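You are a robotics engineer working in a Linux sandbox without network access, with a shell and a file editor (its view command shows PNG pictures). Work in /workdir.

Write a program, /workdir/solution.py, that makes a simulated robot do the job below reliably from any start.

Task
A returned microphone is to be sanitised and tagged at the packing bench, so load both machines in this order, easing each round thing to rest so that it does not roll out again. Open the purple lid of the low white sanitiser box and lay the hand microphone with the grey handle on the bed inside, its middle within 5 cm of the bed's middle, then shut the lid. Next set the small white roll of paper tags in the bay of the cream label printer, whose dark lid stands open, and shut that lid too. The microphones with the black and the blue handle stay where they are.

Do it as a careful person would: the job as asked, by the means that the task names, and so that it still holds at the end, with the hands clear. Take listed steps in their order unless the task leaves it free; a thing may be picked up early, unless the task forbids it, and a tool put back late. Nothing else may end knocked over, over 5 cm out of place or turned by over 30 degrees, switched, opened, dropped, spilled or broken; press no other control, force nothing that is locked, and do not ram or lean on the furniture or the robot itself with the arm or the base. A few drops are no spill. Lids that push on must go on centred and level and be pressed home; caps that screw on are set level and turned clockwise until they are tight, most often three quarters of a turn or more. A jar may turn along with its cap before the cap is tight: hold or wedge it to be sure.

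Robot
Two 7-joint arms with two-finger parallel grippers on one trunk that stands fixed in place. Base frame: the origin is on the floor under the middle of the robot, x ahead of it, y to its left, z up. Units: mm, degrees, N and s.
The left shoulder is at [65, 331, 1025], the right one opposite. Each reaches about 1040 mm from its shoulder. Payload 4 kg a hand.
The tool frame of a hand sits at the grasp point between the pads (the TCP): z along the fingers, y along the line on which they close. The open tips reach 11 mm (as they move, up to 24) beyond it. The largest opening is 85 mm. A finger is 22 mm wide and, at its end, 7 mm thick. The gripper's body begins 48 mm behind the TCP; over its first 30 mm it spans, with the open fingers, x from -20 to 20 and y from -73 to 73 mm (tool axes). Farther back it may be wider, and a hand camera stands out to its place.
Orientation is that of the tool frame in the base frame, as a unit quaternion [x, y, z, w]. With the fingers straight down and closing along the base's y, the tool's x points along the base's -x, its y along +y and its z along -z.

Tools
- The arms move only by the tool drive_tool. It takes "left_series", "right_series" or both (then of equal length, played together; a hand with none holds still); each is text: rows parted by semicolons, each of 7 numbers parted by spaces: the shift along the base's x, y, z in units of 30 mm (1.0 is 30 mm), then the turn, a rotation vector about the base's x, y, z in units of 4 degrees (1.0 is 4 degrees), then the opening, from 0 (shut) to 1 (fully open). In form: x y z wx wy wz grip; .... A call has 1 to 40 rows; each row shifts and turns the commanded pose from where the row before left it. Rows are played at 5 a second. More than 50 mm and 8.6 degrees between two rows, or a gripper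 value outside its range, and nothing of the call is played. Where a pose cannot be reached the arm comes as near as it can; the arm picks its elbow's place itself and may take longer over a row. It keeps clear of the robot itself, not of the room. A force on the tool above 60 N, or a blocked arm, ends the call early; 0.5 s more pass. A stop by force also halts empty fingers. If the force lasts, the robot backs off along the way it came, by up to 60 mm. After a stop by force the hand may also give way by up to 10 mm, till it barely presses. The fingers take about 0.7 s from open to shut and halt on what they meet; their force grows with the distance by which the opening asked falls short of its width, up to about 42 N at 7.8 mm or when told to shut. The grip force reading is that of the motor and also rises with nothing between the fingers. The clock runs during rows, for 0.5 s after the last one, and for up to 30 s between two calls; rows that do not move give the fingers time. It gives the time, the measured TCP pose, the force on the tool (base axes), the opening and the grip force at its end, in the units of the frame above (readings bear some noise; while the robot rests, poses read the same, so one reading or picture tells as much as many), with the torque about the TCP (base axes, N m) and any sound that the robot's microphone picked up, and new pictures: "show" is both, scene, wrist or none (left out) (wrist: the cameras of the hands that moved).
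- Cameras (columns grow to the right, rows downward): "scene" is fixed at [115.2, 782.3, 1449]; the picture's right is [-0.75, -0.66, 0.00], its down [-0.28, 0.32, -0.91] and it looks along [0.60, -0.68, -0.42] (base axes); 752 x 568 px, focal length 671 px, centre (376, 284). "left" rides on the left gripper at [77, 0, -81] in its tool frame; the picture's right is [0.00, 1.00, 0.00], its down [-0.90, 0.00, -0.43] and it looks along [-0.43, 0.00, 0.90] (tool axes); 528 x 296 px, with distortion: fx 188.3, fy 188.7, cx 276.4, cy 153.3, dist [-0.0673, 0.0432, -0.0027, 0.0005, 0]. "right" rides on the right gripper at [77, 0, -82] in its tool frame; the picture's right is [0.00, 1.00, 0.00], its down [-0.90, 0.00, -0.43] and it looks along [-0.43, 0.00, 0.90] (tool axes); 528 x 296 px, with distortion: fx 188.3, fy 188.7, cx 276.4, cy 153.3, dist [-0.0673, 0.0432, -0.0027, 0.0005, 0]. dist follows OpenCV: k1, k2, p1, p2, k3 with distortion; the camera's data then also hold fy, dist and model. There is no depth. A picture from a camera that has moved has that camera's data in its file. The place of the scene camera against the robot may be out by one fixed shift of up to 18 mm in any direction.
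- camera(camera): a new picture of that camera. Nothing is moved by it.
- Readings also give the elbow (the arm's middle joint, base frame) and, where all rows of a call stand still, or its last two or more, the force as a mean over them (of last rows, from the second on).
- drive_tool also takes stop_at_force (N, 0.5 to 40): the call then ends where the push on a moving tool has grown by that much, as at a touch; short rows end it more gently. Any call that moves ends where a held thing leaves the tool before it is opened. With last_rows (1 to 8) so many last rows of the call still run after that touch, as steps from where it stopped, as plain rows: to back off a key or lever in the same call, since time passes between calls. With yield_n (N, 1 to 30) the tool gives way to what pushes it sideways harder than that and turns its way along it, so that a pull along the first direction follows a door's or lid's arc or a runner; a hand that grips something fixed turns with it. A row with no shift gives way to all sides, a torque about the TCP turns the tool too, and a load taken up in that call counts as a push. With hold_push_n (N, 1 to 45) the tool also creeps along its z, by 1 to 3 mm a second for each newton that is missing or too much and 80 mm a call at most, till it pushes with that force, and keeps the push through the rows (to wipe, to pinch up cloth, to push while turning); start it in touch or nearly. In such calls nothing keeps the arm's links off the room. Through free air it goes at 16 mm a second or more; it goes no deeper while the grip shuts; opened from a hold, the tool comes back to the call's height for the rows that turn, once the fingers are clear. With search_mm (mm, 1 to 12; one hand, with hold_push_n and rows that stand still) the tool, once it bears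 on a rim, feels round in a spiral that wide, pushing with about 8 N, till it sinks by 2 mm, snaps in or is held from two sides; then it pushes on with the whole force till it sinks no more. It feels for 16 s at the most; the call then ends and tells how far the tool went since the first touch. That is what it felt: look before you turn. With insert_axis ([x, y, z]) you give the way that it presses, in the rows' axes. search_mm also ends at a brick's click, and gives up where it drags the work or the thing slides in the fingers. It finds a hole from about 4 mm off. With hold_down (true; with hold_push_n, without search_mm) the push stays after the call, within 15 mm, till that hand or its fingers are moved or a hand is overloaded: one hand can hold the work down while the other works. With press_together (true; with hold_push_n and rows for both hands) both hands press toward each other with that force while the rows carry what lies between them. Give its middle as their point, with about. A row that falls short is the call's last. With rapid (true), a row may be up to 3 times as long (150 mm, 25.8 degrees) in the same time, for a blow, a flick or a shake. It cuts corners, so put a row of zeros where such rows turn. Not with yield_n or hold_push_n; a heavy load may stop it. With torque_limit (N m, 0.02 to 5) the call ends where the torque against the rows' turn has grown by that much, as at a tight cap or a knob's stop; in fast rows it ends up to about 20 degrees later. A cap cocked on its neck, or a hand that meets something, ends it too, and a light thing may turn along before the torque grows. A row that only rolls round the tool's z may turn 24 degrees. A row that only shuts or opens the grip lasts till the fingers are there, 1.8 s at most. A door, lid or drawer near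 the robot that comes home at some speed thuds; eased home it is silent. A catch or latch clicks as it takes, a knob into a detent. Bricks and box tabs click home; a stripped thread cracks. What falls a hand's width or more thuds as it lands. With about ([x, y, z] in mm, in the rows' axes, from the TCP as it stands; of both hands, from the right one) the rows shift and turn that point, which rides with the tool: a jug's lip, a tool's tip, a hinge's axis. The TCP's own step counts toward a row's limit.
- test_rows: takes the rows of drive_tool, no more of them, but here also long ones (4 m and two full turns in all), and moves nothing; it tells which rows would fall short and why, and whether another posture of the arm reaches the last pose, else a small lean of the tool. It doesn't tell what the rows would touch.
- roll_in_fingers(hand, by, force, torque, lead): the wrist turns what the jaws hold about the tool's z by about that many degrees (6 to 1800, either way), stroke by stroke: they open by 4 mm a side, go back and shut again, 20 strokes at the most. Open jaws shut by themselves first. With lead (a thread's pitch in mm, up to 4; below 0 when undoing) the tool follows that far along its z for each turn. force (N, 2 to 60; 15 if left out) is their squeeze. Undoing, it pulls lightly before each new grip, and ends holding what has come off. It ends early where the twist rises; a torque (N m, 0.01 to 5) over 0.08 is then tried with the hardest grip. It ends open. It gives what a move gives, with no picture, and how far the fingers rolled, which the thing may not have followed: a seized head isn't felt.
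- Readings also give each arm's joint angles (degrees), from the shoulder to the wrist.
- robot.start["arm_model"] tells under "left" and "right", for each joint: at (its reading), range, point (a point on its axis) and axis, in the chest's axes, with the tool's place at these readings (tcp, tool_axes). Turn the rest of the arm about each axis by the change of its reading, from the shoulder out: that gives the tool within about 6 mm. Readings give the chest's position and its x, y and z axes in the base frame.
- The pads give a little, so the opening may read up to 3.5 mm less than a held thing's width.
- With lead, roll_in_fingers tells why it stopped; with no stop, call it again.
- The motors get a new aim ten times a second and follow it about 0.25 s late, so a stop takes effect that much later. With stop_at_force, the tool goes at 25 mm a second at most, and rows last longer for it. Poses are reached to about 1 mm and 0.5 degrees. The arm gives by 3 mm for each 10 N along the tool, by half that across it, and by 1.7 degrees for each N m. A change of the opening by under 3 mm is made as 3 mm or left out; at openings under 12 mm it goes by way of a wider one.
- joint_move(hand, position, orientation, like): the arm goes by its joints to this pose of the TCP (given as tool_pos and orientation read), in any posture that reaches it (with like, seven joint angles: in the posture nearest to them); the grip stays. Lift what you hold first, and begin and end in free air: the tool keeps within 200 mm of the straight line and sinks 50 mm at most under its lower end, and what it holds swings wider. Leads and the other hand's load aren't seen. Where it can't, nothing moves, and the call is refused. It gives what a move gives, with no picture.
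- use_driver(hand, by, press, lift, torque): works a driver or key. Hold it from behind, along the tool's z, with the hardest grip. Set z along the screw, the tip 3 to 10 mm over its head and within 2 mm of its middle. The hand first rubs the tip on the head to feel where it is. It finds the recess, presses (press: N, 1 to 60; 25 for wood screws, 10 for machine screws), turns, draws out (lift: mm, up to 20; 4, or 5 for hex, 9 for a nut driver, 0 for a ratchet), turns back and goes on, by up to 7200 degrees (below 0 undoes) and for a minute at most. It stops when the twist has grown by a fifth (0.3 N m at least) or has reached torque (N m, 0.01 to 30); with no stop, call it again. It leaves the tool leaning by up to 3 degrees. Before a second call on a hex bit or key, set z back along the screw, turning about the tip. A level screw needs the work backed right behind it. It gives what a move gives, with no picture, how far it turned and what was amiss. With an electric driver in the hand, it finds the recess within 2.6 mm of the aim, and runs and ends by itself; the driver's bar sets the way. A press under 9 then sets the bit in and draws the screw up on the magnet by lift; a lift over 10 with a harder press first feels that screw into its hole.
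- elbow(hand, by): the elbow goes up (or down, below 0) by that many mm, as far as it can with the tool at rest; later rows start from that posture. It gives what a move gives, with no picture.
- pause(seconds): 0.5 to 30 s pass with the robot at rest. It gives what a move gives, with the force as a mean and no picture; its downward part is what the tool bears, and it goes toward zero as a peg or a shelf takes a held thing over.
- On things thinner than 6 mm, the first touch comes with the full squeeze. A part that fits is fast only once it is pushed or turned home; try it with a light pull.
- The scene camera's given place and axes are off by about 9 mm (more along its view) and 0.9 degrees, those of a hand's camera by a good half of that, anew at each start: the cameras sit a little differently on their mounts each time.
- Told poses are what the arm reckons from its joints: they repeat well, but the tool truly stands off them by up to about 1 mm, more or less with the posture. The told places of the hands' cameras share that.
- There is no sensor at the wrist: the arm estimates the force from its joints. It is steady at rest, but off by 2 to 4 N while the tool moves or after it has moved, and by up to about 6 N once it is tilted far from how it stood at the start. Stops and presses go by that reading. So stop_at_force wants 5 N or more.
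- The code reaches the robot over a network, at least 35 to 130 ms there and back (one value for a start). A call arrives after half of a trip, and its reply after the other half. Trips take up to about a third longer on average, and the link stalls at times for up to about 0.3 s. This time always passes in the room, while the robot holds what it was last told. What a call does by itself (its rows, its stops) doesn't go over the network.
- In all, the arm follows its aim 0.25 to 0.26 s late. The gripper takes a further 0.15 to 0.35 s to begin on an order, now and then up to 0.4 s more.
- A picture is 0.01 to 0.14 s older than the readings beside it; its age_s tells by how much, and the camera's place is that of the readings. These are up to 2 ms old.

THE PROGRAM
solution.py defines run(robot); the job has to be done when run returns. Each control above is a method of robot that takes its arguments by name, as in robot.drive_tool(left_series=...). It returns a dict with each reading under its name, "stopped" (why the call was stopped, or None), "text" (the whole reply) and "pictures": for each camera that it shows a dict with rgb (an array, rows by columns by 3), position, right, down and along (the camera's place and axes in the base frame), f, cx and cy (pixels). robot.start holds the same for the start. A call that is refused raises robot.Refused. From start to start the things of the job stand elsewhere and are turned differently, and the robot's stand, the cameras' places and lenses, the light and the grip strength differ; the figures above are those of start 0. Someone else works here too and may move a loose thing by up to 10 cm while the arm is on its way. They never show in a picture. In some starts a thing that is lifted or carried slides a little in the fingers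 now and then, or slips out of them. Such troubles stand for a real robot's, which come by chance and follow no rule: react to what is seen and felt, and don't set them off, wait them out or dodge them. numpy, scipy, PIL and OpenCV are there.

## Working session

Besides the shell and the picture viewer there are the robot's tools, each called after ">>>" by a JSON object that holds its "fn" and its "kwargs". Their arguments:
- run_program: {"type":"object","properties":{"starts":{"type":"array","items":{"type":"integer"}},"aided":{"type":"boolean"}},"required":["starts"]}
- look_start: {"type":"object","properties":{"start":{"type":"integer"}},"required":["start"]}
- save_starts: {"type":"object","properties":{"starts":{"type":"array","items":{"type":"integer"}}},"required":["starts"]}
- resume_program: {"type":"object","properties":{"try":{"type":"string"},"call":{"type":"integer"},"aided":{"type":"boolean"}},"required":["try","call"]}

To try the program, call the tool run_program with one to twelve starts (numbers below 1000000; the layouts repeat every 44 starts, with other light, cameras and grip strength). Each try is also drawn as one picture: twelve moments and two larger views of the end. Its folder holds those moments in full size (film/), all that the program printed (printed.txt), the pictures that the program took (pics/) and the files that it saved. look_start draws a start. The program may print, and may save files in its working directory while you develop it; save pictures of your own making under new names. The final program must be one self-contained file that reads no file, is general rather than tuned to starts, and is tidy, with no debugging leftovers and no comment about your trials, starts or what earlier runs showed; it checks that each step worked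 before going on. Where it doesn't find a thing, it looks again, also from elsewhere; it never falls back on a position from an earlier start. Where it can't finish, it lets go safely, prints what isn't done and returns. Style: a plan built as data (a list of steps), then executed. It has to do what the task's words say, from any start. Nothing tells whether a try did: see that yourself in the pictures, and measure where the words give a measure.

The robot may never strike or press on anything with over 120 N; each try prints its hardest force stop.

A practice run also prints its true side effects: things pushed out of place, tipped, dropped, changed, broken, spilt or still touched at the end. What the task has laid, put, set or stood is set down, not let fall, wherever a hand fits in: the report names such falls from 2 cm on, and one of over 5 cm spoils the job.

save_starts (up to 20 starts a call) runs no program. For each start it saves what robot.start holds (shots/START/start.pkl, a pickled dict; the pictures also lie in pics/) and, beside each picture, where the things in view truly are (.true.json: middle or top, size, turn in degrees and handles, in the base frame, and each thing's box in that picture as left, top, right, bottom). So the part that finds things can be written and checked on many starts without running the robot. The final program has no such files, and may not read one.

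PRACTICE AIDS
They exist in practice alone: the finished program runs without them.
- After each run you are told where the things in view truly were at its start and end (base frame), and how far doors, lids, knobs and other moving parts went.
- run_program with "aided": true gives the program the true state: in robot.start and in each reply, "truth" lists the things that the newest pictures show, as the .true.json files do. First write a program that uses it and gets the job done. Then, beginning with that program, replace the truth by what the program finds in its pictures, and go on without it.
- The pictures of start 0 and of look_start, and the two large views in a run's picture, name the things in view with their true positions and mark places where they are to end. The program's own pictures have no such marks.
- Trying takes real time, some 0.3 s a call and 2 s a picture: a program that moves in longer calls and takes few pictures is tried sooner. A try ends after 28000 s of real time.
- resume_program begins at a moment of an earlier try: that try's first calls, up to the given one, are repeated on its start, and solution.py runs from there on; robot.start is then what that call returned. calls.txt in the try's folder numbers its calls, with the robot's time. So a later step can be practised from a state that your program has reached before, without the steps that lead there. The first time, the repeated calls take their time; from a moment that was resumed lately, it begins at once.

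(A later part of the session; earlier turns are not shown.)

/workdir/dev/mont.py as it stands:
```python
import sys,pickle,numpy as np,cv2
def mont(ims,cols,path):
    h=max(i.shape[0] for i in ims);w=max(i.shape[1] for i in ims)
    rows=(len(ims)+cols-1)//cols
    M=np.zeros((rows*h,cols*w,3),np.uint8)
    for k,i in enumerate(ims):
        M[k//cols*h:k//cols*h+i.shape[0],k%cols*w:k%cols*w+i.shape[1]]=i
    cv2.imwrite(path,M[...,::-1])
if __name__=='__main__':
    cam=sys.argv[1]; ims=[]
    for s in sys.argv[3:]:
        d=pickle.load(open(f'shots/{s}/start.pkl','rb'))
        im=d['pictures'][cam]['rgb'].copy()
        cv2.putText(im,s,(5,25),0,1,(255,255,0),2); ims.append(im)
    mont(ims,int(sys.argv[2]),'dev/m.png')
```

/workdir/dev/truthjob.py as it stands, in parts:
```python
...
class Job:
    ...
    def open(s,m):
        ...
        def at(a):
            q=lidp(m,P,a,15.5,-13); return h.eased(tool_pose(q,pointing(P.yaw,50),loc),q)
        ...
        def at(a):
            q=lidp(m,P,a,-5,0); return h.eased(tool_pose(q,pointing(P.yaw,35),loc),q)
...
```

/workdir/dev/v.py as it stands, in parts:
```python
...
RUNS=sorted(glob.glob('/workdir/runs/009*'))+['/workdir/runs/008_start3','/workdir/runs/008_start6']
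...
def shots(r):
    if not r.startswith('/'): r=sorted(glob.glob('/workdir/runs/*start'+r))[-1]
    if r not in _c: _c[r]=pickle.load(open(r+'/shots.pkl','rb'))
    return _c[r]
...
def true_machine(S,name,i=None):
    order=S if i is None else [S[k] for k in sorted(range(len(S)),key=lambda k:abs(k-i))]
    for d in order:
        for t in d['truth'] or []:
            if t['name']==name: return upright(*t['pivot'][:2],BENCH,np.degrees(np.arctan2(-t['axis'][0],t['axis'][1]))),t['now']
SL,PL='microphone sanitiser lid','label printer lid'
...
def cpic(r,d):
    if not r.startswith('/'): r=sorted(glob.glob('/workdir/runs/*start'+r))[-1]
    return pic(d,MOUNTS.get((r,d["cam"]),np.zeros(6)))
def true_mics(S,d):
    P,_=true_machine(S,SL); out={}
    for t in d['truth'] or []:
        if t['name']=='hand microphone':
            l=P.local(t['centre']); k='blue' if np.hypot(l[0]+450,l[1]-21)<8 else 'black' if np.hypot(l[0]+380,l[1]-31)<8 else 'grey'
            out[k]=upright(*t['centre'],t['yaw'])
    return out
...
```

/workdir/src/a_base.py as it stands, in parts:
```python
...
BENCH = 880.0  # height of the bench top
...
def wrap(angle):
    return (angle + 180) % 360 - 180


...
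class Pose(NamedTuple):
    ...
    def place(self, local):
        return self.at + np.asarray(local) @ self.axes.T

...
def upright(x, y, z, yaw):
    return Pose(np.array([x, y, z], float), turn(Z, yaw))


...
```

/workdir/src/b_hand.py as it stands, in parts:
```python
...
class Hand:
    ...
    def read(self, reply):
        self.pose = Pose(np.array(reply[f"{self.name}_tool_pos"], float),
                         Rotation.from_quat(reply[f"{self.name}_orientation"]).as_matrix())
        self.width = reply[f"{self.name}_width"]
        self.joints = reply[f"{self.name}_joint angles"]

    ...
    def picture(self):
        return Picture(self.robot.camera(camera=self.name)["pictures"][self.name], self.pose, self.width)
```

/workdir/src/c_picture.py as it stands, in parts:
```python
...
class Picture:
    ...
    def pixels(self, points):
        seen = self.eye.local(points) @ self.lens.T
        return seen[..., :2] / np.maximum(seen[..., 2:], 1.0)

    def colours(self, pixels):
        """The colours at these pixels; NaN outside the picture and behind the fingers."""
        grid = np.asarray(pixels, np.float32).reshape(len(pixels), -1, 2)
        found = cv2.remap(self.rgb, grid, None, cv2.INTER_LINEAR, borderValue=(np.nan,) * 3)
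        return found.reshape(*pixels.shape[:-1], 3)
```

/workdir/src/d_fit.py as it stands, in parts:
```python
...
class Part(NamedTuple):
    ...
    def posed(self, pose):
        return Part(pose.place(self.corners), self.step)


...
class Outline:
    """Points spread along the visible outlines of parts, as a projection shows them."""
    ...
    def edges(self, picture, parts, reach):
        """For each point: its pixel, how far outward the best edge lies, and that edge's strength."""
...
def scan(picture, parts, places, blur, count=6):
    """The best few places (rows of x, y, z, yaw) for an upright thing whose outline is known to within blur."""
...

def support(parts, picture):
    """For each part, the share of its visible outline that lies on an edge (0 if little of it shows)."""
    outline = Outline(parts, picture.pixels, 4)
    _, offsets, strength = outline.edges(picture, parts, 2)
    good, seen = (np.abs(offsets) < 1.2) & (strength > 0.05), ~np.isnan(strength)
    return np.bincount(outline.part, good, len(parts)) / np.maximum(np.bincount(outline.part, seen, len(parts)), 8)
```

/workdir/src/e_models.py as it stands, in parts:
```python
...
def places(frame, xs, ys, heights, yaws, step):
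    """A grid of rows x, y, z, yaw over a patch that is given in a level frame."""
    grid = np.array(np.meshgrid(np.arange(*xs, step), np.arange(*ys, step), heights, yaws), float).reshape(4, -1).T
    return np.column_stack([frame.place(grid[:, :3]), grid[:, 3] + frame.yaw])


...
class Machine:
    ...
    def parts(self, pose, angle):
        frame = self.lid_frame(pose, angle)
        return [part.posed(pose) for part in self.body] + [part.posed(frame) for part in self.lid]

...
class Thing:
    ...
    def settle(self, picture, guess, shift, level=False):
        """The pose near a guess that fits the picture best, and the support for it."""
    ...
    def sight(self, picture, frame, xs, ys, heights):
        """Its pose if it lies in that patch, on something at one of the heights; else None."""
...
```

```bash
cd /workdir; cat > dev/t12.py <<'E'
exec(open('dev/v.py').read())
import warnings; warnings.simplefilter('ignore')
np.set_printoptions(precision=2)
R={}
for r in RUNS:
    S=shots(r)
    for d in S:
        t=d['tag']
        if t not in('x micsearch','x mic above','m view ','x mic left','m lidview'): continue
        p=cpic(r,d)
        for k,m in true_mics(S,d).items():
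            if m.at[2]>930 and true_machine([d],SL) and true_machine([d],SL)[1]<20: continue
            pts=[[[x,y,z] for x in np.linspace(*span,6) for y,z in yz] for span,yz in(((-55,15),[(-6,6),(-3,8),(0,9),(3,8),(6,6)]),((48,66),[(-10,15),(-5,18),(0,19),(5,18),(10,15)]))]
            c=np.log(p.colours(p.pixels(m.place(pts))))
            if np.isnan(c).mean()>.15: continue
            f=c@TONES; med=np.nanmedian(f,1); q=np.nanquantile(f,.2,axis=1)
            R.setdefault((t,k),[]).append([*(med[0]-med[1])[:2],q[0,0]-med[1,0],*med[1][:2]])
for k in sorted(R): a=np.array(R[k]); print(k,len(a),a.min(0),a.max(0))
E
python3 dev/t12.py
```

```text
('m lidview', 'grey') 19 [-0.17 -0.1  -0.23  2.22  0.17] [-0.07  0.02 -0.14  2.34  0.43]
('m view ', 'black') 1 [-0.18  0.06 -0.27  2.39  0.25] [-0.18  0.06 -0.27  2.39  0.25]
('m view ', 'blue') 1 [-0.13 -0.31 -0.18  2.34  0.42] [-0.13 -0.31 -0.18  2.34  0.42]
('m view ', 'grey') 5 [-0.13 -0.08 -0.2   2.27  0.17] [-0.   -0.07 -0.06  2.38  0.43]
('x mic above', 'black') 6 [-0.32 -0.03 -0.51  2.28  0.22] [-0.15  0.01 -0.32  2.4   0.43]
('x mic above', 'blue') 5 [-0.21 -0.43 -0.29  2.35  0.22] [-0.07 -0.28 -0.15  2.42  0.32]
('x mic above', 'grey') 13 [-0.17 -0.09 -0.28  2.22  0.16] [ 0.07 -0.07  0.04  2.35  0.44]
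('x mic left', 'grey') 10 [-0.22 -0.09 -0.29  2.09  0.17] [-0.02 -0.07 -0.1   2.31  0.43]
('x micsearch', 'black') 11 [-0.3  -0.04 -0.49  2.31  0.17] [-0.25 -0.01 -0.39  2.43  0.43]
('x micsearch', 'blue') 11 [-0.16 -0.43 -0.29  2.32  0.16] [-0.14 -0.38 -0.21  2.43  0.42]
('x micsearch', 'grey') 10 [-0.15 -0.09 -0.25  2.3   0.16] [-0.06 -0.07 -0.1   2.42  0.43]
```

```bash
cd /workdir; python3 - <<'E'
s=open('src/d_fit.py').read()
i=s.index('def support(')
s=s[:i]+'''def support(parts, picture):
    """For each part, the share of its visible outline that lies on an edge (0 if little of it shows)."""
    outline = Outline(parts, picture.pixels, 4)
    leeway = max(1.2, 1.6 * picture.scale(parts[0].corners.mean(axis=0)))
    _, offsets, strength = outline.edges(picture, parts, np.ceil(leeway) + EXTRA)
    good, seen = (np.abs(offsets) < leeway) & (strength > 0.05 + THR * outline.step[:, 3]), ~np.isnan(strength)
    return np.bincount(outline.part, good, len(parts)) / np.maximum(np.bincount(outline.part, seen, len(parts)), 8)
EXTRA,THR=1,.08
'''
open('src/d_fit.py','w').write(s)
s=open('src/c_picture.py').read()
s=s.replace('''    def colours(self''','''    def scale(self, point):
        """Pixels to the millimetre at that point."""
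        return self.lens[0, 0] / np.linalg.norm(point - self.eye.at)

    def colours(self''')
open('src/c_picture.py','w').write(s)
E
cat > dev/t13.py <<'E'
exec(open('dev/v.py').read())
import warnings; warnings.simplefilter('ignore')
np.set_printoptions(precision=2)
C=[]
for r in RUNS:
    S=shots(r); P,_=true_machine(S,SL)
    for i,d in enumerate(S):
        t=d['tag']; T=true_mics(S,d); p=cpic(r,d)
        if t=='x micsearch': k='search'; c=MICROPHONE.sight(p,P,(-480,-200),(-250,250),[0])
        elif t=='x mic above': k='above'; c=MICROPHONE.sight(p,upright(*T['grey'].at[:2]+[2,3],BENCH,7),(-40,40),(-40,40),[0])
        elif t=='m lidview' and true_machine([d],SL)[1]>20: k='bed'; c=MICROPHONE.sight(p,P,(-200,0),(-100,100),[40])
        else: continue
        for s,q in c:
            e=min(np.linalg.norm(q.at-m.at)+abs(wrap(q.yaw-m.yaw)) for m in T.values()) if T else 99
            if e<9 or e>22: C.append((k,e<9,p,q,r,i))
for EXTRA,THR in product((0,1,3),(0,.05,.1,.15)):
    sc=np.array([[ (su:=support([x.posed(q) for x in MICROPHONE.parts],p)).min(),su.mean()] for k,ok,p,q,*_ in C]); line=''
    for k in('search','above','bed'):
        a=np.array([c[0]==k and c[1] for c in C]); b=np.array([c[0]==k and not c[1] for c in C])
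        line+=f" {k} T{np.sort(sc[a,0])[:2]} F{sc[b,0].max():.2f} mean T{sc[a,1].min():.2f} F{sc[b,1].max():.2f}"
    print(EXTRA,THR,line)
E
python3 dev/t13.py
```

```text
0 0  search T[0.58 0.65] F0.68 mean T0.77 F0.71 above T[0.7  0.78] F0.64 mean T0.85 F0.68 bed T[0.63 0.66] F0.66 mean T0.77 F0.73
0 0.05  search T[0.58 0.65] F0.48 mean T0.77 F0.56 above T[0.68 0.73] F0.38 mean T0.84 F0.54 bed T[0.38 0.4 ] F0.52 mean T0.62 F0.62
0 0.1  search T[0.58 0.62] F0.44 mean T0.69 F0.48 above T[0.68 0.73] F0.33 mean T0.83 F0.49 bed T[0.29 0.34] F0.43 mean T0.45 F0.55
0 0.15  search T[0.58 0.6 ] F0.37 mean T0.63 F0.40 above T[0.65 0.68] F0.27 mean T0.81 F0.46 bed T[0.24 0.26] F0.41 mean T0.37 F0.52
1 0  search T[0.58 0.65] F0.64 mean T0.76 F0.69 above T[0.73 0.76] F0.64 mean T0.85 F0.68 bed T[0.57 0.63] F0.62 mean T0.75 F0.69
1 0.05  search T[0.58 0.65] F0.46 mean T0.76 F0.56 above T[0.68 0.73] F0.38 mean T0.84 F0.54 bed T[0.38 0.4 ] F0.52 mean T0.62 F0.59
1 0.1  search T[0.58 0.62] F0.44 mean T0.69 F0.48 above T[0.68 0.73] F0.33 mean T0.83 F0.49 bed T[0.29 0.34] F0.43 mean T0.45 F0.53
1 0.15  search T[0.58 0.6 ] F0.37 mean T0.63 F0.40 above T[0.65 0.68] F0.27 mean T0.81 F0.46 bed T[0.24 0.26] F0.41 mean T0.37 F0.52
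3 0  search T[0.58 0.65] F0.64 mean T0.74 F0.66 above T[0.7  0.76] F0.52 mean T0.83 F0.62 bed T[0.43 0.59] F0.62 mean T0.63 F0.67
3 0.05  search T[0.58 0.65] F0.46 mean T0.74 F0.54 above T[0.66 0.73] F0.38 mean T0.83 F0.53 bed T[0.38 0.4 ] F0.48 mean T0.60 F0.56
3 0.1  search T[0.58 0.62] F0.44 mean T0.69 F0.48 above T[0.66 0.73] F0.33 mean T0.83 F0.49 bed T[0.29 0.34] F0.43 mean T0.43 F0.53
3 0.15  search T[0.58 0.6 ] F0.37 mean T0.63 F0.40 above T[0.65 0.66] F0.27 mean T0.81 F0.46 bed T[0.24 0.26] F0.41 mean T0.37 F0.52
```

```bash
cd /workdir; cat > dev/t14.py <<'E'
exec(open('dev/v.py').read())
import warnings; warnings.simplefilter('ignore')
np.set_printoptions(precision=2)
EXTRA,THR=1,.05
def cols(p,m):
    pts=[[[x,y,z] for x in np.linspace(*span,6) for y,z in yz] for span,yz in(((-60,20),[(-6,6),(-3,8),(0,9),(3,8),(6,6)]),((46,66),[(-10,15),(-5,18),(0,19),(5,18),(10,15)]))]
    return np.log(p.colours(p.pixels(m.place(pts))))@TONES
for r in RUNS:
    S=shots(r); P,_=true_machine(S,SL)
    for i,d in enumerate(S):
        t=d['tag']; T=true_mics(S,d)
        if not(t in('m lidview','m view loaded') and true_machine([d],SL)[1]>20): continue
        p=cpic(r,d); deck=np.nanmedian(np.log(p.colours(p.pixels(P.place([[[-135,y,40] for y in range(-60,61,10)]]))))[0]@TONES,0)
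        sc=scan(p,MICROPHONE.parts,places(P,(-200,0),(-100,100),[62],range(0,360,10),6),6); out=[]
        for s0,row in sc[:2]:
            s,q=MICROPHONE.settle(p,upright(*row),6,level=False); e=np.linalg.norm(q.at-T['grey'].at)+abs(wrap(q.yaw-T['grey'].yaw))
            f=cols(p,q)-deck; med=np.nanmedian(f,1)
            out.append(f"{'T' if e<12 else 'e' if T['grey'].at[2]<930 else 'f'} {s0:.2f} {support([x.posed(q) for x in MICROPHONE.parts],p).mean():.2f} {med[0,:2]} {med[1,:2]} {np.nanmean(np.linalg.norm(f-med[:,None],axis=-1)):.2f}")
        print(r[-4:],round(true_machine([d],SL)[1]),' | '.join(out))
E
python3 dev/t14.py | sed -e 's/\[ */[/g; s/ *\]/]/g'
```

```text
rt45 97 e 0.47 0.41 [-0.21 -0.08] [-0.17  0.04] 0.10 | e 0.47 0.47 [-0.18  0.04] [-0.17  0.06] 0.08
rt45 97 T 0.53 0.77 [-0.41 -0.1] [-0.3   0.01] 0.05 | f 0.43 0.54 [-0.33 -0.05] [-0.53 -0.12] 0.16
rt45 47 T 0.57 0.80 [-0.39 -0.1] [-0.29 -0.] 0.05 | f 0.44 0.48 [-0.81  0.78] [-0.18  0.05] 0.26
rt48 97 e 0.46 0.28 [-0.29  0.1] [-0.12  0.03] 0.06 | e 0.46 0.34 [-0.3   0.11] [-0.21  0.08] 0.05
rt48 97 T 0.54 0.66 [-0.34 -0.11] [-0.22 -0.02] 0.04 | f 0.43 0.51 [0.04 -0.01] [-0.01 -0.04] 0.30
rt48 45 T 0.62 0.67 [-0.32 -0.11] [-0.23 -0.03] 0.04 | f 0.45 0.40 [-0.34 -0.11] [-0.1   0.03] 0.06
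rt49 97 e 0.49 0.34 [-0.44  0.16] [-0.19  0.07] 0.07 | e 0.46 0.33 [-0.41  0.13] [-0.19  0.06] 0.07
rt49 97 T 0.55 0.80 [-0.42 -0.1] [-0.31 -0.] 0.04 | f 0.45 0.41 [-0.16 -0.27] [-0.19  0.05] 0.17
rt49 48 T 0.57 0.78 [-0.42 -0.09] [-0.31  0.] 0.04 | f 0.43 0.47 [0.02 0.01] [-0.08 -0.01] 0.30
rt52 97 e 0.46 0.30 [-0.44  0.17] [-0.39  0.13] 0.07 | e 0.44 0.47 [0.01 0.] [-0.07 -0.03] 0.31
rt52 97 T 0.53 0.72 [-0.41 -0.09] [-0.3   0.01] 0.04 | f 0.42 0.52 [-0.18 -0.25] [-0.16  0.04] 0.08
rt52 47 T 0.57 0.77 [-0.41 -0.08] [-0.31  0.01] 0.05 | f 0.43 0.36 [-0.7   0.27] [-0.47 -0.] 0.22
rt56 96 e 0.48 0.33 [-0.39  0.13] [-0.19  0.07] 0.07 | e 0.47 0.39 [-0.4   0.13] [-0.2   0.07] 0.07
rt56 97 T 0.57 0.73 [-0.43 -0.09] [-0.32  0.01] 0.04 | f 0.45 0.40 [-0.19 -0.27] [-0.18  0.05] 0.09
rt56 44 T 0.60 0.62 [-0.43 -0.08] [-0.35 -0.03] 0.15 | f 0.46 0.37 [-0.67 -0.46] [-0.73 -0.56] 0.05
rt61 97 e 0.48 0.31 [-0.31  0.12] [-0.12  0.05] 0.07 | e 0.48 0.28 [-0.3   0.13] [-0.12  0.04] 0.07
rt61 97 T 0.55 0.82 [-0.36 -0.11] [-0.25 -0.02] 0.04 | f 0.44 0.44 [-0.11 -0.29] [-0.09  0.03] 0.09
rt61 44 T 0.63 0.67 [-0.35 -0.11] [-0.25 -0.02] 0.04 | f 0.49 0.40 [-0.33 -0.11] [-0.11  0.04] 0.04
rt77 97 e 0.50 0.51 [-0.19  0.04] [-0.21  0.06] 0.09 | e 0.46 0.35 [-0.2   0.03] [-0.2   0.07] 0.10
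rt77 97 T 0.55 0.79 [-0.42 -0.09] [-0.28  0.01] 0.04 | f 0.47 0.40 [-0.4  -0.08] [-0.04  0.03] 0.11
rt77 46 T 0.65 0.83 [-0.41 -0.08] [-0.28  0.01] 0.04 | f 0.55 0.51 [-0.4  -0.09] [-0.05  0.02] 0.13
rt79 97 e 0.48 0.23 [-0.35  0.12] [-0.19  0.06] 0.04 | e 0.47 0.41 [-0.36  0.13] [-0.19  0.08] 0.05
rt79 97 T 0.52 0.79 [-0.42 -0.08] [-0.28  0.01] 0.04 | f 0.43 0.39 [-0.72  0.48] [-0.56  0.02] 0.28
rt79 46 T 0.58 0.81 [-0.41 -0.09] [-0.28  0.01] 0.04 | f 0.50 0.42 [-0.41 -0.08] [-0.12  0.02] 0.16
art3 97 e 0.45 0.37 [-0.13  0.04] [-0.13  0.05] 0.05 | e 0.45 0.32 [-0.32  0.11] [-0.28  0.09] 0.06
art3 97 T 0.57 0.83 [-0.37 -0.1] [-0.29 -0.01] 0.04 | f 0.41 0.32 [-0.36 -0.1] [0.02 0.] 0.07
art3 97 T 0.54 0.79 [-0.37 -0.09] [-0.24 -0.01] 0.04 | f 0.42 0.47 [-0.33 -0.08] [-0.28 -0.24] 0.14
art3 43 T 0.63 0.81 [-0.38 -0.09] [-0.25 -0.] 0.04 | f 0.47 0.27 [-0.38 -0.09] [-0.09  0.02] 0.17
art6 97 e 0.47 0.26 [-0.18 -0.01] [-0.03  0.02] 0.06 | e 0.46 0.20 [-0.22 -0.08] [-0.15  0.05] 0.14
art6 97 T 0.61 0.72 [-0.41 -0.08] [-0.33  0.01] 0.04 | f 0.44 0.42 [-0.76  0.93] [-0.47  0.12] 0.41
art6 97 T 0.53 0.66 [-0.4  -0.08] [-0.26  0.] 0.04 | f 0.44 0.38 [-0.4  -0.09] [-0.04  0.02] 0.08
```

```bash
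cd /workdir; ls; ls src dev runs; wc -l src/*; cat src/a_base.py src/b_hand.py
```

```text
dev
pics
runs
shots
solution.py
src
start0
dev:
ba0.py
e1.py
e2.py
e3.py
e4.py
geo0.py
geo1.py
geo2.py
hand.py
lib0.py
m.png
m1.png
m2.png
mont.py
mounts.pkl
show.py
stub.py
t1.py
t10.py
t11.py
t12.py
t13.py
t14.py
t2.py
t3.py
t4.py
t5.py
t6.py
t7.py
t8.py
t9.py
tab.py
truthjob.py
v.py

runs:
004_start0
005_start44
006_start88
007_start132
007_start176
008_start3
008_start6
009_start45
009_start48
009_start49
009_start52
009_start56
009_start61
009_start77
009_start79

src:
a_base.py
b_hand.py
c_picture.py
d_fit.py
e_models.py
   91 src/a_base.py
  128 src/b_hand.py
   50 src/c_picture.py
  133 src/d_fit.py
  141 src/e_models.py
  543 total
"""Load the microphone sanitiser, then the label printer, and shut both lids.

Every thing is found by the hand cameras: a colour template of it is slid over
the bench, then the edges of a model of it are fitted.  The job is the list
PLAN at the end of the file; each step checks its result before the next starts.

Units are mm, degrees, N and s, in the robot's base frame unless said otherwise.
"""
from dataclasses import dataclass
from itertools import product
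from typing import Callable, NamedTuple

import cv2
import numpy as np
from scipy.optimize import least_squares
from scipy.spatial.transform import Rotation

BENCH = 880.0  # height of the bench top
X, Y, Z = np.eye(3)


class Trouble(Exception):
    """Something did not go as meant; the step may be tried again."""


# ------------------------------------------------------------------ geometry

def turn(axis, angle):
    """The matrix of a turn about a unit axis."""
    return Rotation.from_rotvec(np.asarray(axis) * angle, degrees=True).as_matrix()


def turn_of(matrix):
    """The rotation vector of a matrix."""
    return Rotation.from_matrix(matrix).as_rotvec(degrees=True)


def unit(vector):
    return vector / np.maximum(np.linalg.norm(vector, axis=-1, keepdims=True), 1e-9)


def wrap(angle):
    return (angle + 180) % 360 - 180


def bearing(vector):
    return np.degrees(np.arctan2(vector[1], vector[0]))


class Pose(NamedTuple):
    """A frame: its origin, and its axes as the columns of a matrix."""
    at: np.ndarray
    axes: np.ndarray

    def place(self, local):
        return self.at + np.asarray(local) @ self.axes.T

    def local(self, point):
        return (np.asarray(point) - self.at) @ self.axes

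    def carry(self, inner):
        """The base-frame pose of a frame that is given in this one."""
        return Pose(self.place(inner.at), self.axes @ inner.axes)

    def inverse(self):
        return Pose(-self.at @ self.axes, self.axes.T)

    def shifted(self, by):
        return Pose(self.at + by, self.axes)

    def backed(self, distance):
        """A tool pose drawn back along its fingers."""
        return self.shifted(-distance * self.axes[:, 2])

    @property
    def yaw(self):
        return bearing(self.axes[:, 0])


def upright(x, y, z, yaw):
    return Pose(np.array([x, y, z], float), turn(Z, yaw))


def pointing(heading, tilt):
    """Tool axes with the fingers leant from straight down toward a heading, camera on top."""
    return turn(Z, heading) @ turn(Y, -tilt) @ np.diag([1.0, -1.0, -1.0])


def tool_pose(point, axes, local):
    """The tool pose that puts a point of the tool (local) on a point of the room."""
    return Pose(point - axes @ local, axes)


# --------------------------------------------------------------------- hands

FULL_OPENING = 85.0
FINGER_HALF_WIDTH = 11.0
FINGER_THICKNESS = 7.0
CAMERA_AT = np.array([77.0, 0.0, -81.0])  # in the tool frame
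WRIST_AT = np.array([0.0, 0.0, -310.0])
NEAR, FAR = 320.0, 705.0  # easy distances of the wrist from the shoulder
FAST, CARRY, SLOW, CREEP = 150.0, 100.0, 50.0, 10.0  # mm/s


def fingertip(opening):
    """How far the fingertips reach beyond the tool point: they swing forward as they shut."""
    return np.sqrt(57.15 ** 2 - (opening / 2 - 4.9) ** 2) - 32.5


class Hand:
    """One arm: where it stands, where it was told to be, and its moves."""

    def __init__(self, robot, name):
        self.robot, self.name = robot, name
        self.side = 1 if name == "left" else -1
        joints = robot.start["arm_model"][name]["point"]
        self.shoulder = np.array(robot.start["chest position"]) + [*joints[0][:2], joints[1][2]]
        self.read(robot.start)
        self.aim, self.opening = self.pose, FULL_OPENING

    def read(self, reply):
        self.pose = Pose(np.array(reply[f"{self.name}_tool_pos"], float),
                         Rotation.from_quat(reply[f"{self.name}_orientation"]).as_matrix())
        self.width = reply[f"{self.name}_width"]
        self.joints = reply[f"{self.name}_joint angles"]

    def strain(self, pose):
        """By how much a pose lies outside the arm's easy reach."""
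        distance = np.linalg.norm(pose.place(WRIST_AT) - self.shoulder)
        return max(distance - FAR, NEAR - distance, 0.0)

    def eased(self, pose, pivot):
        """The pose, turned about a point by the least angle that brings it into easy reach."""
        arm, line = pose.place(WRIST_AT) - pivot, self.shoulder - pivot
        a, b = np.linalg.norm(arm), np.linalg.norm(line)
        wanted = np.clip(np.linalg.norm(arm - line), NEAR, FAR)
        now, then = np.degrees(np.arccos(np.clip(
            [arm @ line / (a * b), (a * a + b * b - wanted ** 2) / (2 * a * b)], -1, 1)))
        swing = turn(unit(np.cross(arm, line)), now - then)
        return Pose(pivot + swing @ (pose.at - pivot), swing @ pose.axes)

    def lean_and_roll(self, pose):
        """Tool axes as a lean from straight down and a roll that does not wind up the wrist."""
        along = pose.axes[:, 2]
        lean = unit(np.cross(-Z, along)) * np.degrees(np.arccos(np.clip(-along[2], -1, 1)))
        outward = bearing(pose.at - self.shoulder)
        heading = bearing(turn(lean, -1) @ pose.axes[:, 0])
        return np.append(lean[:2], outward + wrap(heading - outward))

    def path(self, poses, speed):
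        """The poses, one for each row, on straight lines from the present aim through the given ones."""
        steps = [self.aim]
        for goal in poses:
            start = steps[-1]
            first, last = self.lean_and_roll(start), self.lean_and_roll(goal)
            count = max(np.linalg.norm(goal.at - start.at) * 5 / speed,
                        np.linalg.norm(last - first) / (7.0 if speed >= FAST else 5.0), 1)
            for part in np.linspace(0, 1, int(np.ceil(count)) + 1)[1:]:
                lean_x, lean_y, heading = first + part * (last - first)
                steps.append(Pose(start.at + part * (goal.at - start.at),
                                  turn([lean_x, lean_y, 0], 1) @ pointing(heading, 0)))
        return steps

    def series(self, steps):
        rows = [[*(b.at - a.at) / 30, *turn_of(b.axes @ a.axes.T) / 4, self.opening / FULL_OPENING]
                for a, b in zip(steps, steps[1:])]
        return {f"{self.name}_series": "; ".join(" ".join(f"{v:.5f}" for v in row) for row in rows)}

    def move(self, *poses, speed=FAST, opening=None, touch=None):
        """Go through the poses.  With touch (N), stop at a contact and tell whether there was one."""
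        if opening is not None:
            self.opening = float(np.clip(opening, 0, FULL_OPENING))
        steps = self.path(poses, speed)
        options = {} if touch is None else {"stop_at_force": touch}
        for first in range(0, len(steps) - 1, 40):
            part = steps[first:first + 41]
            reply = self.robot.drive_tool(**self.series(part), **options)
            self.read(reply)
            self.aim = part[-1]
            if reply["stopped"]:
                self.aim = self.pose
                if touch is not None and "as much as was asked" in reply["stopped"]:
                    return True
                raise Trouble(f"the {self.name} hand {reply['stopped']}")
        miss = np.linalg.norm(self.pose.at - self.aim.at)
        twist = np.linalg.norm(turn_of(self.pose.axes @ self.aim.axes.T))
        if miss > 2.5 or twist > 1.5:
            self.aim = self.pose
        if miss > 12 or twist > 6:
            raise Trouble(f"the {self.name} hand fell {miss:.0f} mm and {twist:.0f} degrees short")
        return False

    def grip(self, opening):
        self.move(self.aim, opening=opening)

    def repose(self, pose):
        """Go to a pose in free air by the joints, with the elbow up and the wrist unwound."""
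        outward = bearing(pose.place(WRIST_AT) - self.shoulder)
        like = [-self.side * float(np.clip(outward, -90, 90)), 0, 0, 100, 0, 45, 0]
        reply = self.robot.joint_move(hand=self.name, position=pose.at.tolist(), like=like,
                                      orientation=Rotation.from_matrix(pose.axes).as_quat().tolist())
        self.read(reply)
        self.aim = self.pose
        if reply["stopped"]:
            raise Trouble(f"the {self.name} hand {reply['stopped']}")

    def rest_pose(self, heading=0.0):
        """High and close to the trunk, the camera looking out over the bench."""
        out = turn(Z, heading) @ [360, -80 * self.side, 0]
        return Pose(self.shoulder * [1, 1, 0] + out + (BENCH + 320) * Z, pointing(heading, 55))

    def view_pose(self, target, distance, heading, tilt):
        """A pose whose camera has the target ahead of the fingertips, at that distance."""
        sight = turn(Y, -25.5) @ Z
        pose = tool_pose(target, pointing(heading, tilt), CAMERA_AT + distance * sight)
        return self.eased(pose, target)

    def picture(self):
        return Picture(self.robot.camera(camera=self.name)["pictures"][self.name], self.pose, self.width)
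```

```bash
cd /workdir; cat src/c_picture.py src/d_fit.py src/e_models.py
```

```text
# ------------------------------------------------------------------ pictures

class Picture:
    """A hand camera's picture, freed of the lens's distortion."""

    def __init__(self, shot, tool, opening, mount):
        self.lens = np.array([[shot["f"], 0, shot["cx"]], [0, shot["fy"], shot["cy"]], [0, 0, 1]])
        self.told = Pose(np.array(shot["position"], float),
                         np.array([shot["right"], shot["down"], shot["along"]], float).T)
        self.tool = tool
        self.correct(mount)
        rgb = np.asarray(shot["rgb"], np.float32)
        maps = cv2.initUndistortRectifyMap(self.lens, np.array(shot["dist"], float), None, self.lens,
                                           rgb.shape[1::-1], cv2.CV_32FC1)
        self.rgb = cv2.remap(rgb, *maps, cv2.INTER_CUBIC, borderMode=cv2.BORDER_REPLICATE).clip(0, 255)
        self.rgb = cv2.GaussianBlur(self.rgb, (0, 0), 0.6) + 12
        hidden = 1 - cv2.remap(np.ones(rgb.shape[:2], np.uint8), *maps, cv2.INTER_NEAREST)
        for outline in self.fingers(opening):
            cv2.fillConvexPoly(hidden, cv2.convexHull(outline.round().astype(np.int32)), 1)
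        self.rgb[hidden > 0] = np.nan

    def fingers(self, opening):
        """The pixels of the corners of the blocks that the two fingers fill."""
        half, tip = opening / 2, fingertip(opening)
        sections = [(12, half - 1, half + 8, tip + 1), (13, half - 1, half + 13, tip - 34),
                    (15, half - 1, half + 32, tip - 44), (20, half / 2, 62, -60)]
        for side, block in product((1, -1), zip(sections, sections[1:])):
            corners = [[x, side * y, z] for wide, *ys, z in block for x in (-wide, wide) for y in ys]
            yield self.pixels(self.tool.place(corners))

    def correct(self, mount):
        """Allow for the way the camera truly sits: a shift and a turn in its own axes."""
        self.eye = self.told.carry(Pose(mount[:3], turn(mount[3:], 1)))
        return self

    def pixels(self, points):
        seen = self.eye.local(points) @ self.lens.T
        return seen[..., :2] / np.maximum(seen[..., 2:], 1.0)

    def scale(self, point):
        """Pixels to the millimetre at that point."""
        return self.lens[0, 0] / np.linalg.norm(point - self.eye.at)

    def colours(self, pixels):
        """The colours at these pixels; NaN outside the picture and behind the fingers."""
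        grid = np.asarray(pixels, np.float32).reshape(len(pixels), -1, 2)
        found = cv2.remap(self.rgb, grid, None, cv2.INTER_LINEAR, borderValue=(np.nan,) * 3)
        return found.reshape(*pixels.shape[:-1], 3)


# ------------------------------------------------- finding shapes in pictures

TONES = np.array([[1, 1, 1], [8, 0, -8], [-4, 8, -4]]).T / 6  # brightness, and hue with more weight


def contrast(change, step):
    """How much a change of colour counts as an edge.  step weighs red, green, blue and a change of any kind."""
    return (change * step[..., :3]).sum(axis=-1) + step[..., 3] * np.linalg.norm(change @ TONES, axis=-1)


class Part(NamedTuple):
    """A convex piece of a thing.  In a list of parts, later ones hide earlier ones."""
    corners: np.ndarray
    step: np.ndarray  # how red, green and blue change from the part to what is around it

    def posed(self, pose):
        return Part(pose.place(self.corners), self.step)


def block(xs, ys, zs, step):
    return Part(np.array(list(product(xs, ys, zs)), float), np.array(step))


def turned(profile, step):
    """A round part about the z axis, from pairs of height and radius."""
    angles = np.radians(np.arange(0, 360, 15))
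    corners = [[r * np.cos(a), r * np.sin(a), z] for z, r in profile for a in angles]
    return Part(np.array(corners), np.array(step))


class Outline:
    """Points spread along the visible outlines of parts, as a projection shows them."""

    def __init__(self, parts, project, spacing):
        flats = [project(part.corners).astype(np.float32) for part in parts]
        hulls = [cv2.convexHull(flat, returnPoints=False)[:, 0] for flat in flats]
        rows, first = [], 0
        for index, (flat, hull) in enumerate(zip(flats, hulls)):
            sides = flat[np.roll(hull, -1)] - flat[hull]
            lengths = np.linalg.norm(sides, axis=1)
            ends = np.cumsum(lengths)
            count = int(np.clip(ends[-1] / spacing, 12, 60))
            for way in (np.arange(count) + 0.5) * ends[-1] / count:
                k = np.searchsorted(ends, way)
                share = 1 - (ends[k] - way) / lengths[k]
                point = (flat[hull[k]] + share * sides[k]).tolist()
                if all(cv2.pointPolygonTest(over[rim], point, True) < -spacing / 3
                       for over, rim in zip(flats[index + 1:], hulls[index + 1:])):
                    rows.append((index, first + hull[k], first + hull[(k + 1) % len(hull)], share,
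                                 sides[k] @ [[0, -1], [1, 0]] / lengths[k]))
            first += len(flat)
        self.part, self.start, self.end, self.share, self.outward = map(np.array, zip(*rows))
        self.step = np.array([part.step for part in parts])[self.part]

    def points(self, parts):
        corners = np.vstack([part.corners for part in parts])
        return corners[self.start] + self.share[:, None] * (corners[self.end] - corners[self.start])

    def edges(self, picture, parts, reach):
        """For each point: its pixel, how far outward the best edge lies, and that edge's strength."""
        pixels = picture.pixels(self.points(parts))
        offsets = np.arange(-reach - 1.5, reach + 1.6, 0.5)
        line = pixels[:, None] + offsets[:, None] * self.outward[:, None]
        aside = self.outward[:, None, ::-1] * [1, -1]
        colours = sum(picture.colours(line + k * aside) for k in (-1, 0, 1))
        colours /= colours[:, len(offsets) // 2 - 4:len(offsets) // 2 + 5].mean(axis=1, keepdims=True)
        slope = contrast(colours[:, 4:] - colours[:, :-4], self.step[:, None])
        before, here, after, offsets = slope[:, :-2], slope[:, 1:-1], slope[:, 2:], offsets[3:-3]
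        peaks = np.where((here > before) & (here >= after) & (here > 0), here, 0)
        best = np.argmax(np.sqrt(peaks) * np.exp(-(offsets / reach) ** 2 / 1.5), axis=1)
        before, here, after, peak = (a[np.arange(len(best)), best] for a in (before, here, after, peaks))
        fine = np.where(peak > 0, (after - before) / np.maximum(2 * here - before - after, 1e-6) / 4, 0)
        return pixels, offsets[best] + fine, np.where(np.isnan(colours[:, len(offsets) // 2, 0]), np.nan, peak)


def scan(picture, parts, places, blur, count=6):
    """The best few places (rows of x, y, z, yaw) for an upright thing whose outline is known to within blur."""
    outline = Outline(parts, lambda p: p[:, :2] * (1 + p[:, 2:] / 2000), 2.5 * blur)
    across = np.pad(outline.outward, ((0, 0), (0, 1))) * blur
    pairs = outline.points(parts)[:, None] + np.stack([-across, across], axis=1)
    scores = []
    for some in np.array_split(places, len(places) // 4000 + 1):
        axes = Rotation.from_euler("z", some[:, 3:], degrees=True).as_matrix()
        points = some[:, None, :3] + pairs.reshape(-1, 3) @ axes.transpose(0, 2, 1)
        colours = np.log(picture.colours(picture.pixels(points)))
        inside, outside = colours[:, ::2], colours[:, 1::2]
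        edged = np.tanh(contrast(outside - inside, outline.step) / 0.25)
        patchy = np.tanh(np.linalg.norm(np.diff(inside, axis=1) @ TONES, axis=-1) / 0.25)
        edged[:, 1:] -= patchy * outline.step[1:, 3]
        scores.append(np.nan_to_num(edged).mean(axis=1))
    scores, found = np.concatenate(scores), []
    for _ in range(count):
        found.append((scores.max(), places[np.argmax(scores)]))
        scores[(np.abs(places - found[-1][1]) < [4 * blur, 4 * blur, 15, 90]).all(axis=1)] = -1
    return found


def fit(shape, values, spread, pictures, reaches=(8, 5, 3, 2)):
    """Adjust the values till the outline of shape(values) lies on the pictures' edges.

    spread says how far each value may be off.
    """
    guess, values = np.array(values, float), np.array(values, float)
    for reach in reaches:
        parts, matches = shape(values), []
        for picture in pictures:
            outline = Outline(parts, picture.pixels, 4)
            pixels, offsets, strength = outline.edges(picture, parts, reach)
            strength = np.nan_to_num(strength)
            matches.append((picture, outline, pixels + offsets[:, None] * outline.outward,
                            strength / (strength + 0.08)))

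        def misses(trial):
            moved = shape(trial)
            gaps = np.concatenate([weight * ((picture.pixels(outline.points(moved)) - edges) * outline.outward).sum(1)
                                   for picture, outline, edges, weight in matches])
            soft = np.sign(gaps) * np.sqrt(np.log1p((gaps * 4 / reach) ** 2))
            return np.append(soft, (trial - guess) / spread)

        values = least_squares(misses, values, method="lm", x_scale=spread, max_nfev=8 * (len(values) + 1)).x
    return values


def support(parts, picture):
    """For each part, the share of its visible outline that lies on an edge (0 if little of it shows)."""
    outline = Outline(parts, picture.pixels, 4)
    leeway = max(1.2, 1.6 * picture.scale(parts[0].corners.mean(axis=0)))
    _, offsets, strength = outline.edges(picture, parts, np.ceil(leeway) + EXTRA)
    good, seen = (np.abs(offsets) < leeway) & (strength > 0.05 + THR * outline.step[:, 3]), ~np.isnan(strength)
    return np.bincount(outline.part, good, len(parts)) / np.maximum(np.bincount(outline.part, seen, len(parts)), 8)
EXTRA,THR=1,.08


# -------------------------------------------------------- models of the things

DARK = (0.6, 0.6, 0.6, 0.0)
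PALE = (0.0, -0.4, -0.9, 0.0)
PURPLE = (0.55, 0.8, 0.0, 0.0)
GREEN = (0.8, 0.25, 0.55, 0.0)
GREY = (0.55, 0.0, -0.55, 1.0)
BROWN = (0.0, 0.5, 0.9, 0.0)


def places(frame, xs, ys, heights, yaws, step):
    """A grid of rows x, y, z, yaw over a patch that is given in a level frame."""
    grid = np.array(np.meshgrid(np.arange(*xs, step), np.arange(*ys, step), heights, yaws), float).reshape(4, -1).T
    return np.column_stack([frame.place(grid[:, :3]), grid[:, 3] + frame.yaw])


@dataclass(frozen=True, eq=False)
class Machine:
    """A box with a hinged lid.  Its frame lies on the bench under the hinge, x away from its front."""
    name: str
    body: list  # the deck and what is on it
    lid: list  # shell and tab, about the hinge
    hinge: float  # height of the hinge
    depth: float  # of the lid, from the hinge to its front face
    height: float  # of the lid
    seat: np.ndarray  # middle of the place where the load rests
    found_at: float  # the lid's angle before the job

    def lid_frame(self, pose, angle):
        return pose.carry(Pose(self.hinge * Z, turn(Y, angle)))

    def lid_point(self, pose, angle, out, up):
        """A point that rides with the lid, given from the middle of its upper front edge."""
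        return self.lid_frame(pose, angle).place([-self.depth - out, 0, self.height + up])

    def parts(self, pose, angle):
        frame = self.lid_frame(pose, angle)
        return [part.posed(pose) for part in self.body] + [part.posed(frame) for part in self.lid]

    def shape(self, values):
        x, y, yaw, angle = values[:4]
        return self.parts(upright(x, y, BENCH, yaw), angle)

    def spot(self, picture, rows, angle):
        """The likeliest x, y, yaw and lid angle among the places, and how well the picture bears them out."""
        found = []
        for _, (x, y, _, yaw) in scan(picture, self.parts(upright(0, 0, 0, 0), angle), rows, 8, 4):
            values = fit(self.shape, [x, y, yaw, angle], [10, 10, 5, 2], [picture], (5, 3, 2))
            found.append((support(self.shape(values), picture).mean(), values))
        return max(found, key=lambda entry: entry[0])

    def measure(self, picture, values):
        """Refine a known place and find the lid's angle afresh; with the support for deck and lid."""
        found = []
        for angle in range(0, 101, 10):
            trial = fit(self.shape, [*values[:3], angle], [3, 3, 1, 8], [picture], (10, 6, 3, 2))
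            shares = support(self.shape(trial), picture)
            found.append((min(np.median(shares[:-2]), shares[-2]), trial))
        return max(found, key=lambda entry: entry[0])


SANITISER = Machine(
    "sanitiser",
    body=[block((-209.5, 8.5), (-138.5, 138.5), (37.7, 39), PALE),
          block((-189.7, -169), (12.4, 67), (40, 42), DARK),  # display
          block((-183, -163), (-82.5, -57), (40, 43.7), PURPLE),  # start key
          block((-190, -159.5), (99.5, 118.5), (40, 44.5), DARK)],  # power switch
    lid=[block((-119.5, -1), (-123.7, 123.7), (-1.8, 59.4), PURPLE),
         block((-140, -120), (-21.5, 21.5), (57, 59.2), DARK)],
    hinge=44, depth=120, height=60, seat=np.array([-60.0, 0, 40]), found_at=0)

PRINTER = Machine(
    "printer",
    body=[block((-209.7, 7.5), (-78.8, 78.8), (57.8, 58.5), PALE),
          block((-153.7, -135), (-30, 30), (60, 60.5), DARK),  # display
          block((-187, -169), (-34, -6), (60, 62.8), GREEN),  # print key
          block((-184.3, -154.3), (44.5, 64.5), (60, 62.5), DARK),  # power switch
          block((-89.3, -10), (-39.6, 39.6), (60, 66.3), DARK)],  # bay
    lid=[block((-98.8, -1.3), (-54.1, 54.1), (-2, 40.3), DARK),
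         block((-118.3, -99.8), (-21.4, 21.4), (35.3, 40.5), DARK)],
    hinge=64, depth=100, height=41, seat=np.array([-50.0, 0, 62]), found_at=100)


@dataclass(frozen=True, eq=False)
class Thing:
    """A loose thing.  Its frame is at its middle and level when it lies flat."""
    name: str
    parts: list
    rest: float  # height of its middle over what it lies on
    yaws: range  # the ways in which it can lie that look different
    wobble: tuple  # how far it may be turned about its own axes, from a first guess
    is_wanted: Callable  # tells it from its like, given a picture and a pose

    def settle(self, picture, guess, shift, level=False):
        """The pose near a guess that fits the picture best, and the support for it."""
        def posed(values):
            return guess.carry(Pose(values[:3], turn(values[3:], 1)))

        def shape(values):
            pose = posed(values)
            return [part.posed(pose) for part in self.parts]

        spread = np.array([shift, shift, shift, *self.wobble], float)
        if level:
            spread[2:5] = 0.01
        reach = np.clip(shift * picture.lens[0, 0] / np.linalg.norm(guess.at - picture.eye.at), 4, 20).round()
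        values = fit(shape, np.zeros(6), spread, [picture], (reach, reach // 2 + 2, 3, 2))
        return support(shape(values), picture).min(), posed(values)

    def sight(self, picture, frame, xs, ys, heights):
        """Its pose if it lies in that patch, on something at one of the heights; else None."""
        found = []
        for _, row in scan(picture, self.parts[:2 if len(self.parts)==2 else 1], places(frame, xs, ys, np.add(heights, self.rest), self.yaws, 6), 6):
            share, pose = self.settle(picture, upright(*row), 8)
            if abs(pose.at[2] - BENCH - self.rest) < 12:
                flat = self.settle(picture, upright(*pose.at[:2], BENCH + self.rest, pose.yaw), 6, level=True)
                share, pose = flat if flat[0] > share - 0.15 else (share, pose)
            found.append((share, pose))
        return found


def has_grey_handle(picture, pose):
    """The grey handle is nearly as light as the head and of the same hue."""
    spots = [[[x, y, 8] for x in np.linspace(*span, 6) for y in (-4, 0, 4)] for span in ((-55, 15), (48, 66))]
    handle, head = np.nanmedian(np.log(picture.colours(picture.pixels(pose.place(spots)))), axis=1)
    return (handle - head) @ TONES


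LYING = Pose(np.zeros(3), turn(Y, 86.2))
MICROPHONE = Thing(
    "grey microphone",
    parts=[turned([(-77.2, 10.1), (31, 15.7)], GREY).posed(LYING),
           turned([(30, 17.4), (38, 22.6), (70.8, 22.6), (76.7, 16)], GREY).posed(LYING)],
    rest=22, yaws=range(0, 360, 10), wobble=(0.01, 2, 8), is_wanted=has_grey_handle)

ROLL = Thing(
    "tag roll",
    parts=[turned([(15, 30.6)], GREY), turned([(15, 11.9)], BROWN), turned([(15, 8.9)], -np.array(BROWN))],
    rest=15, yaws=range(1), wobble=(5, 5, 0.01), is_wanted=lambda picture, pose: True)
```

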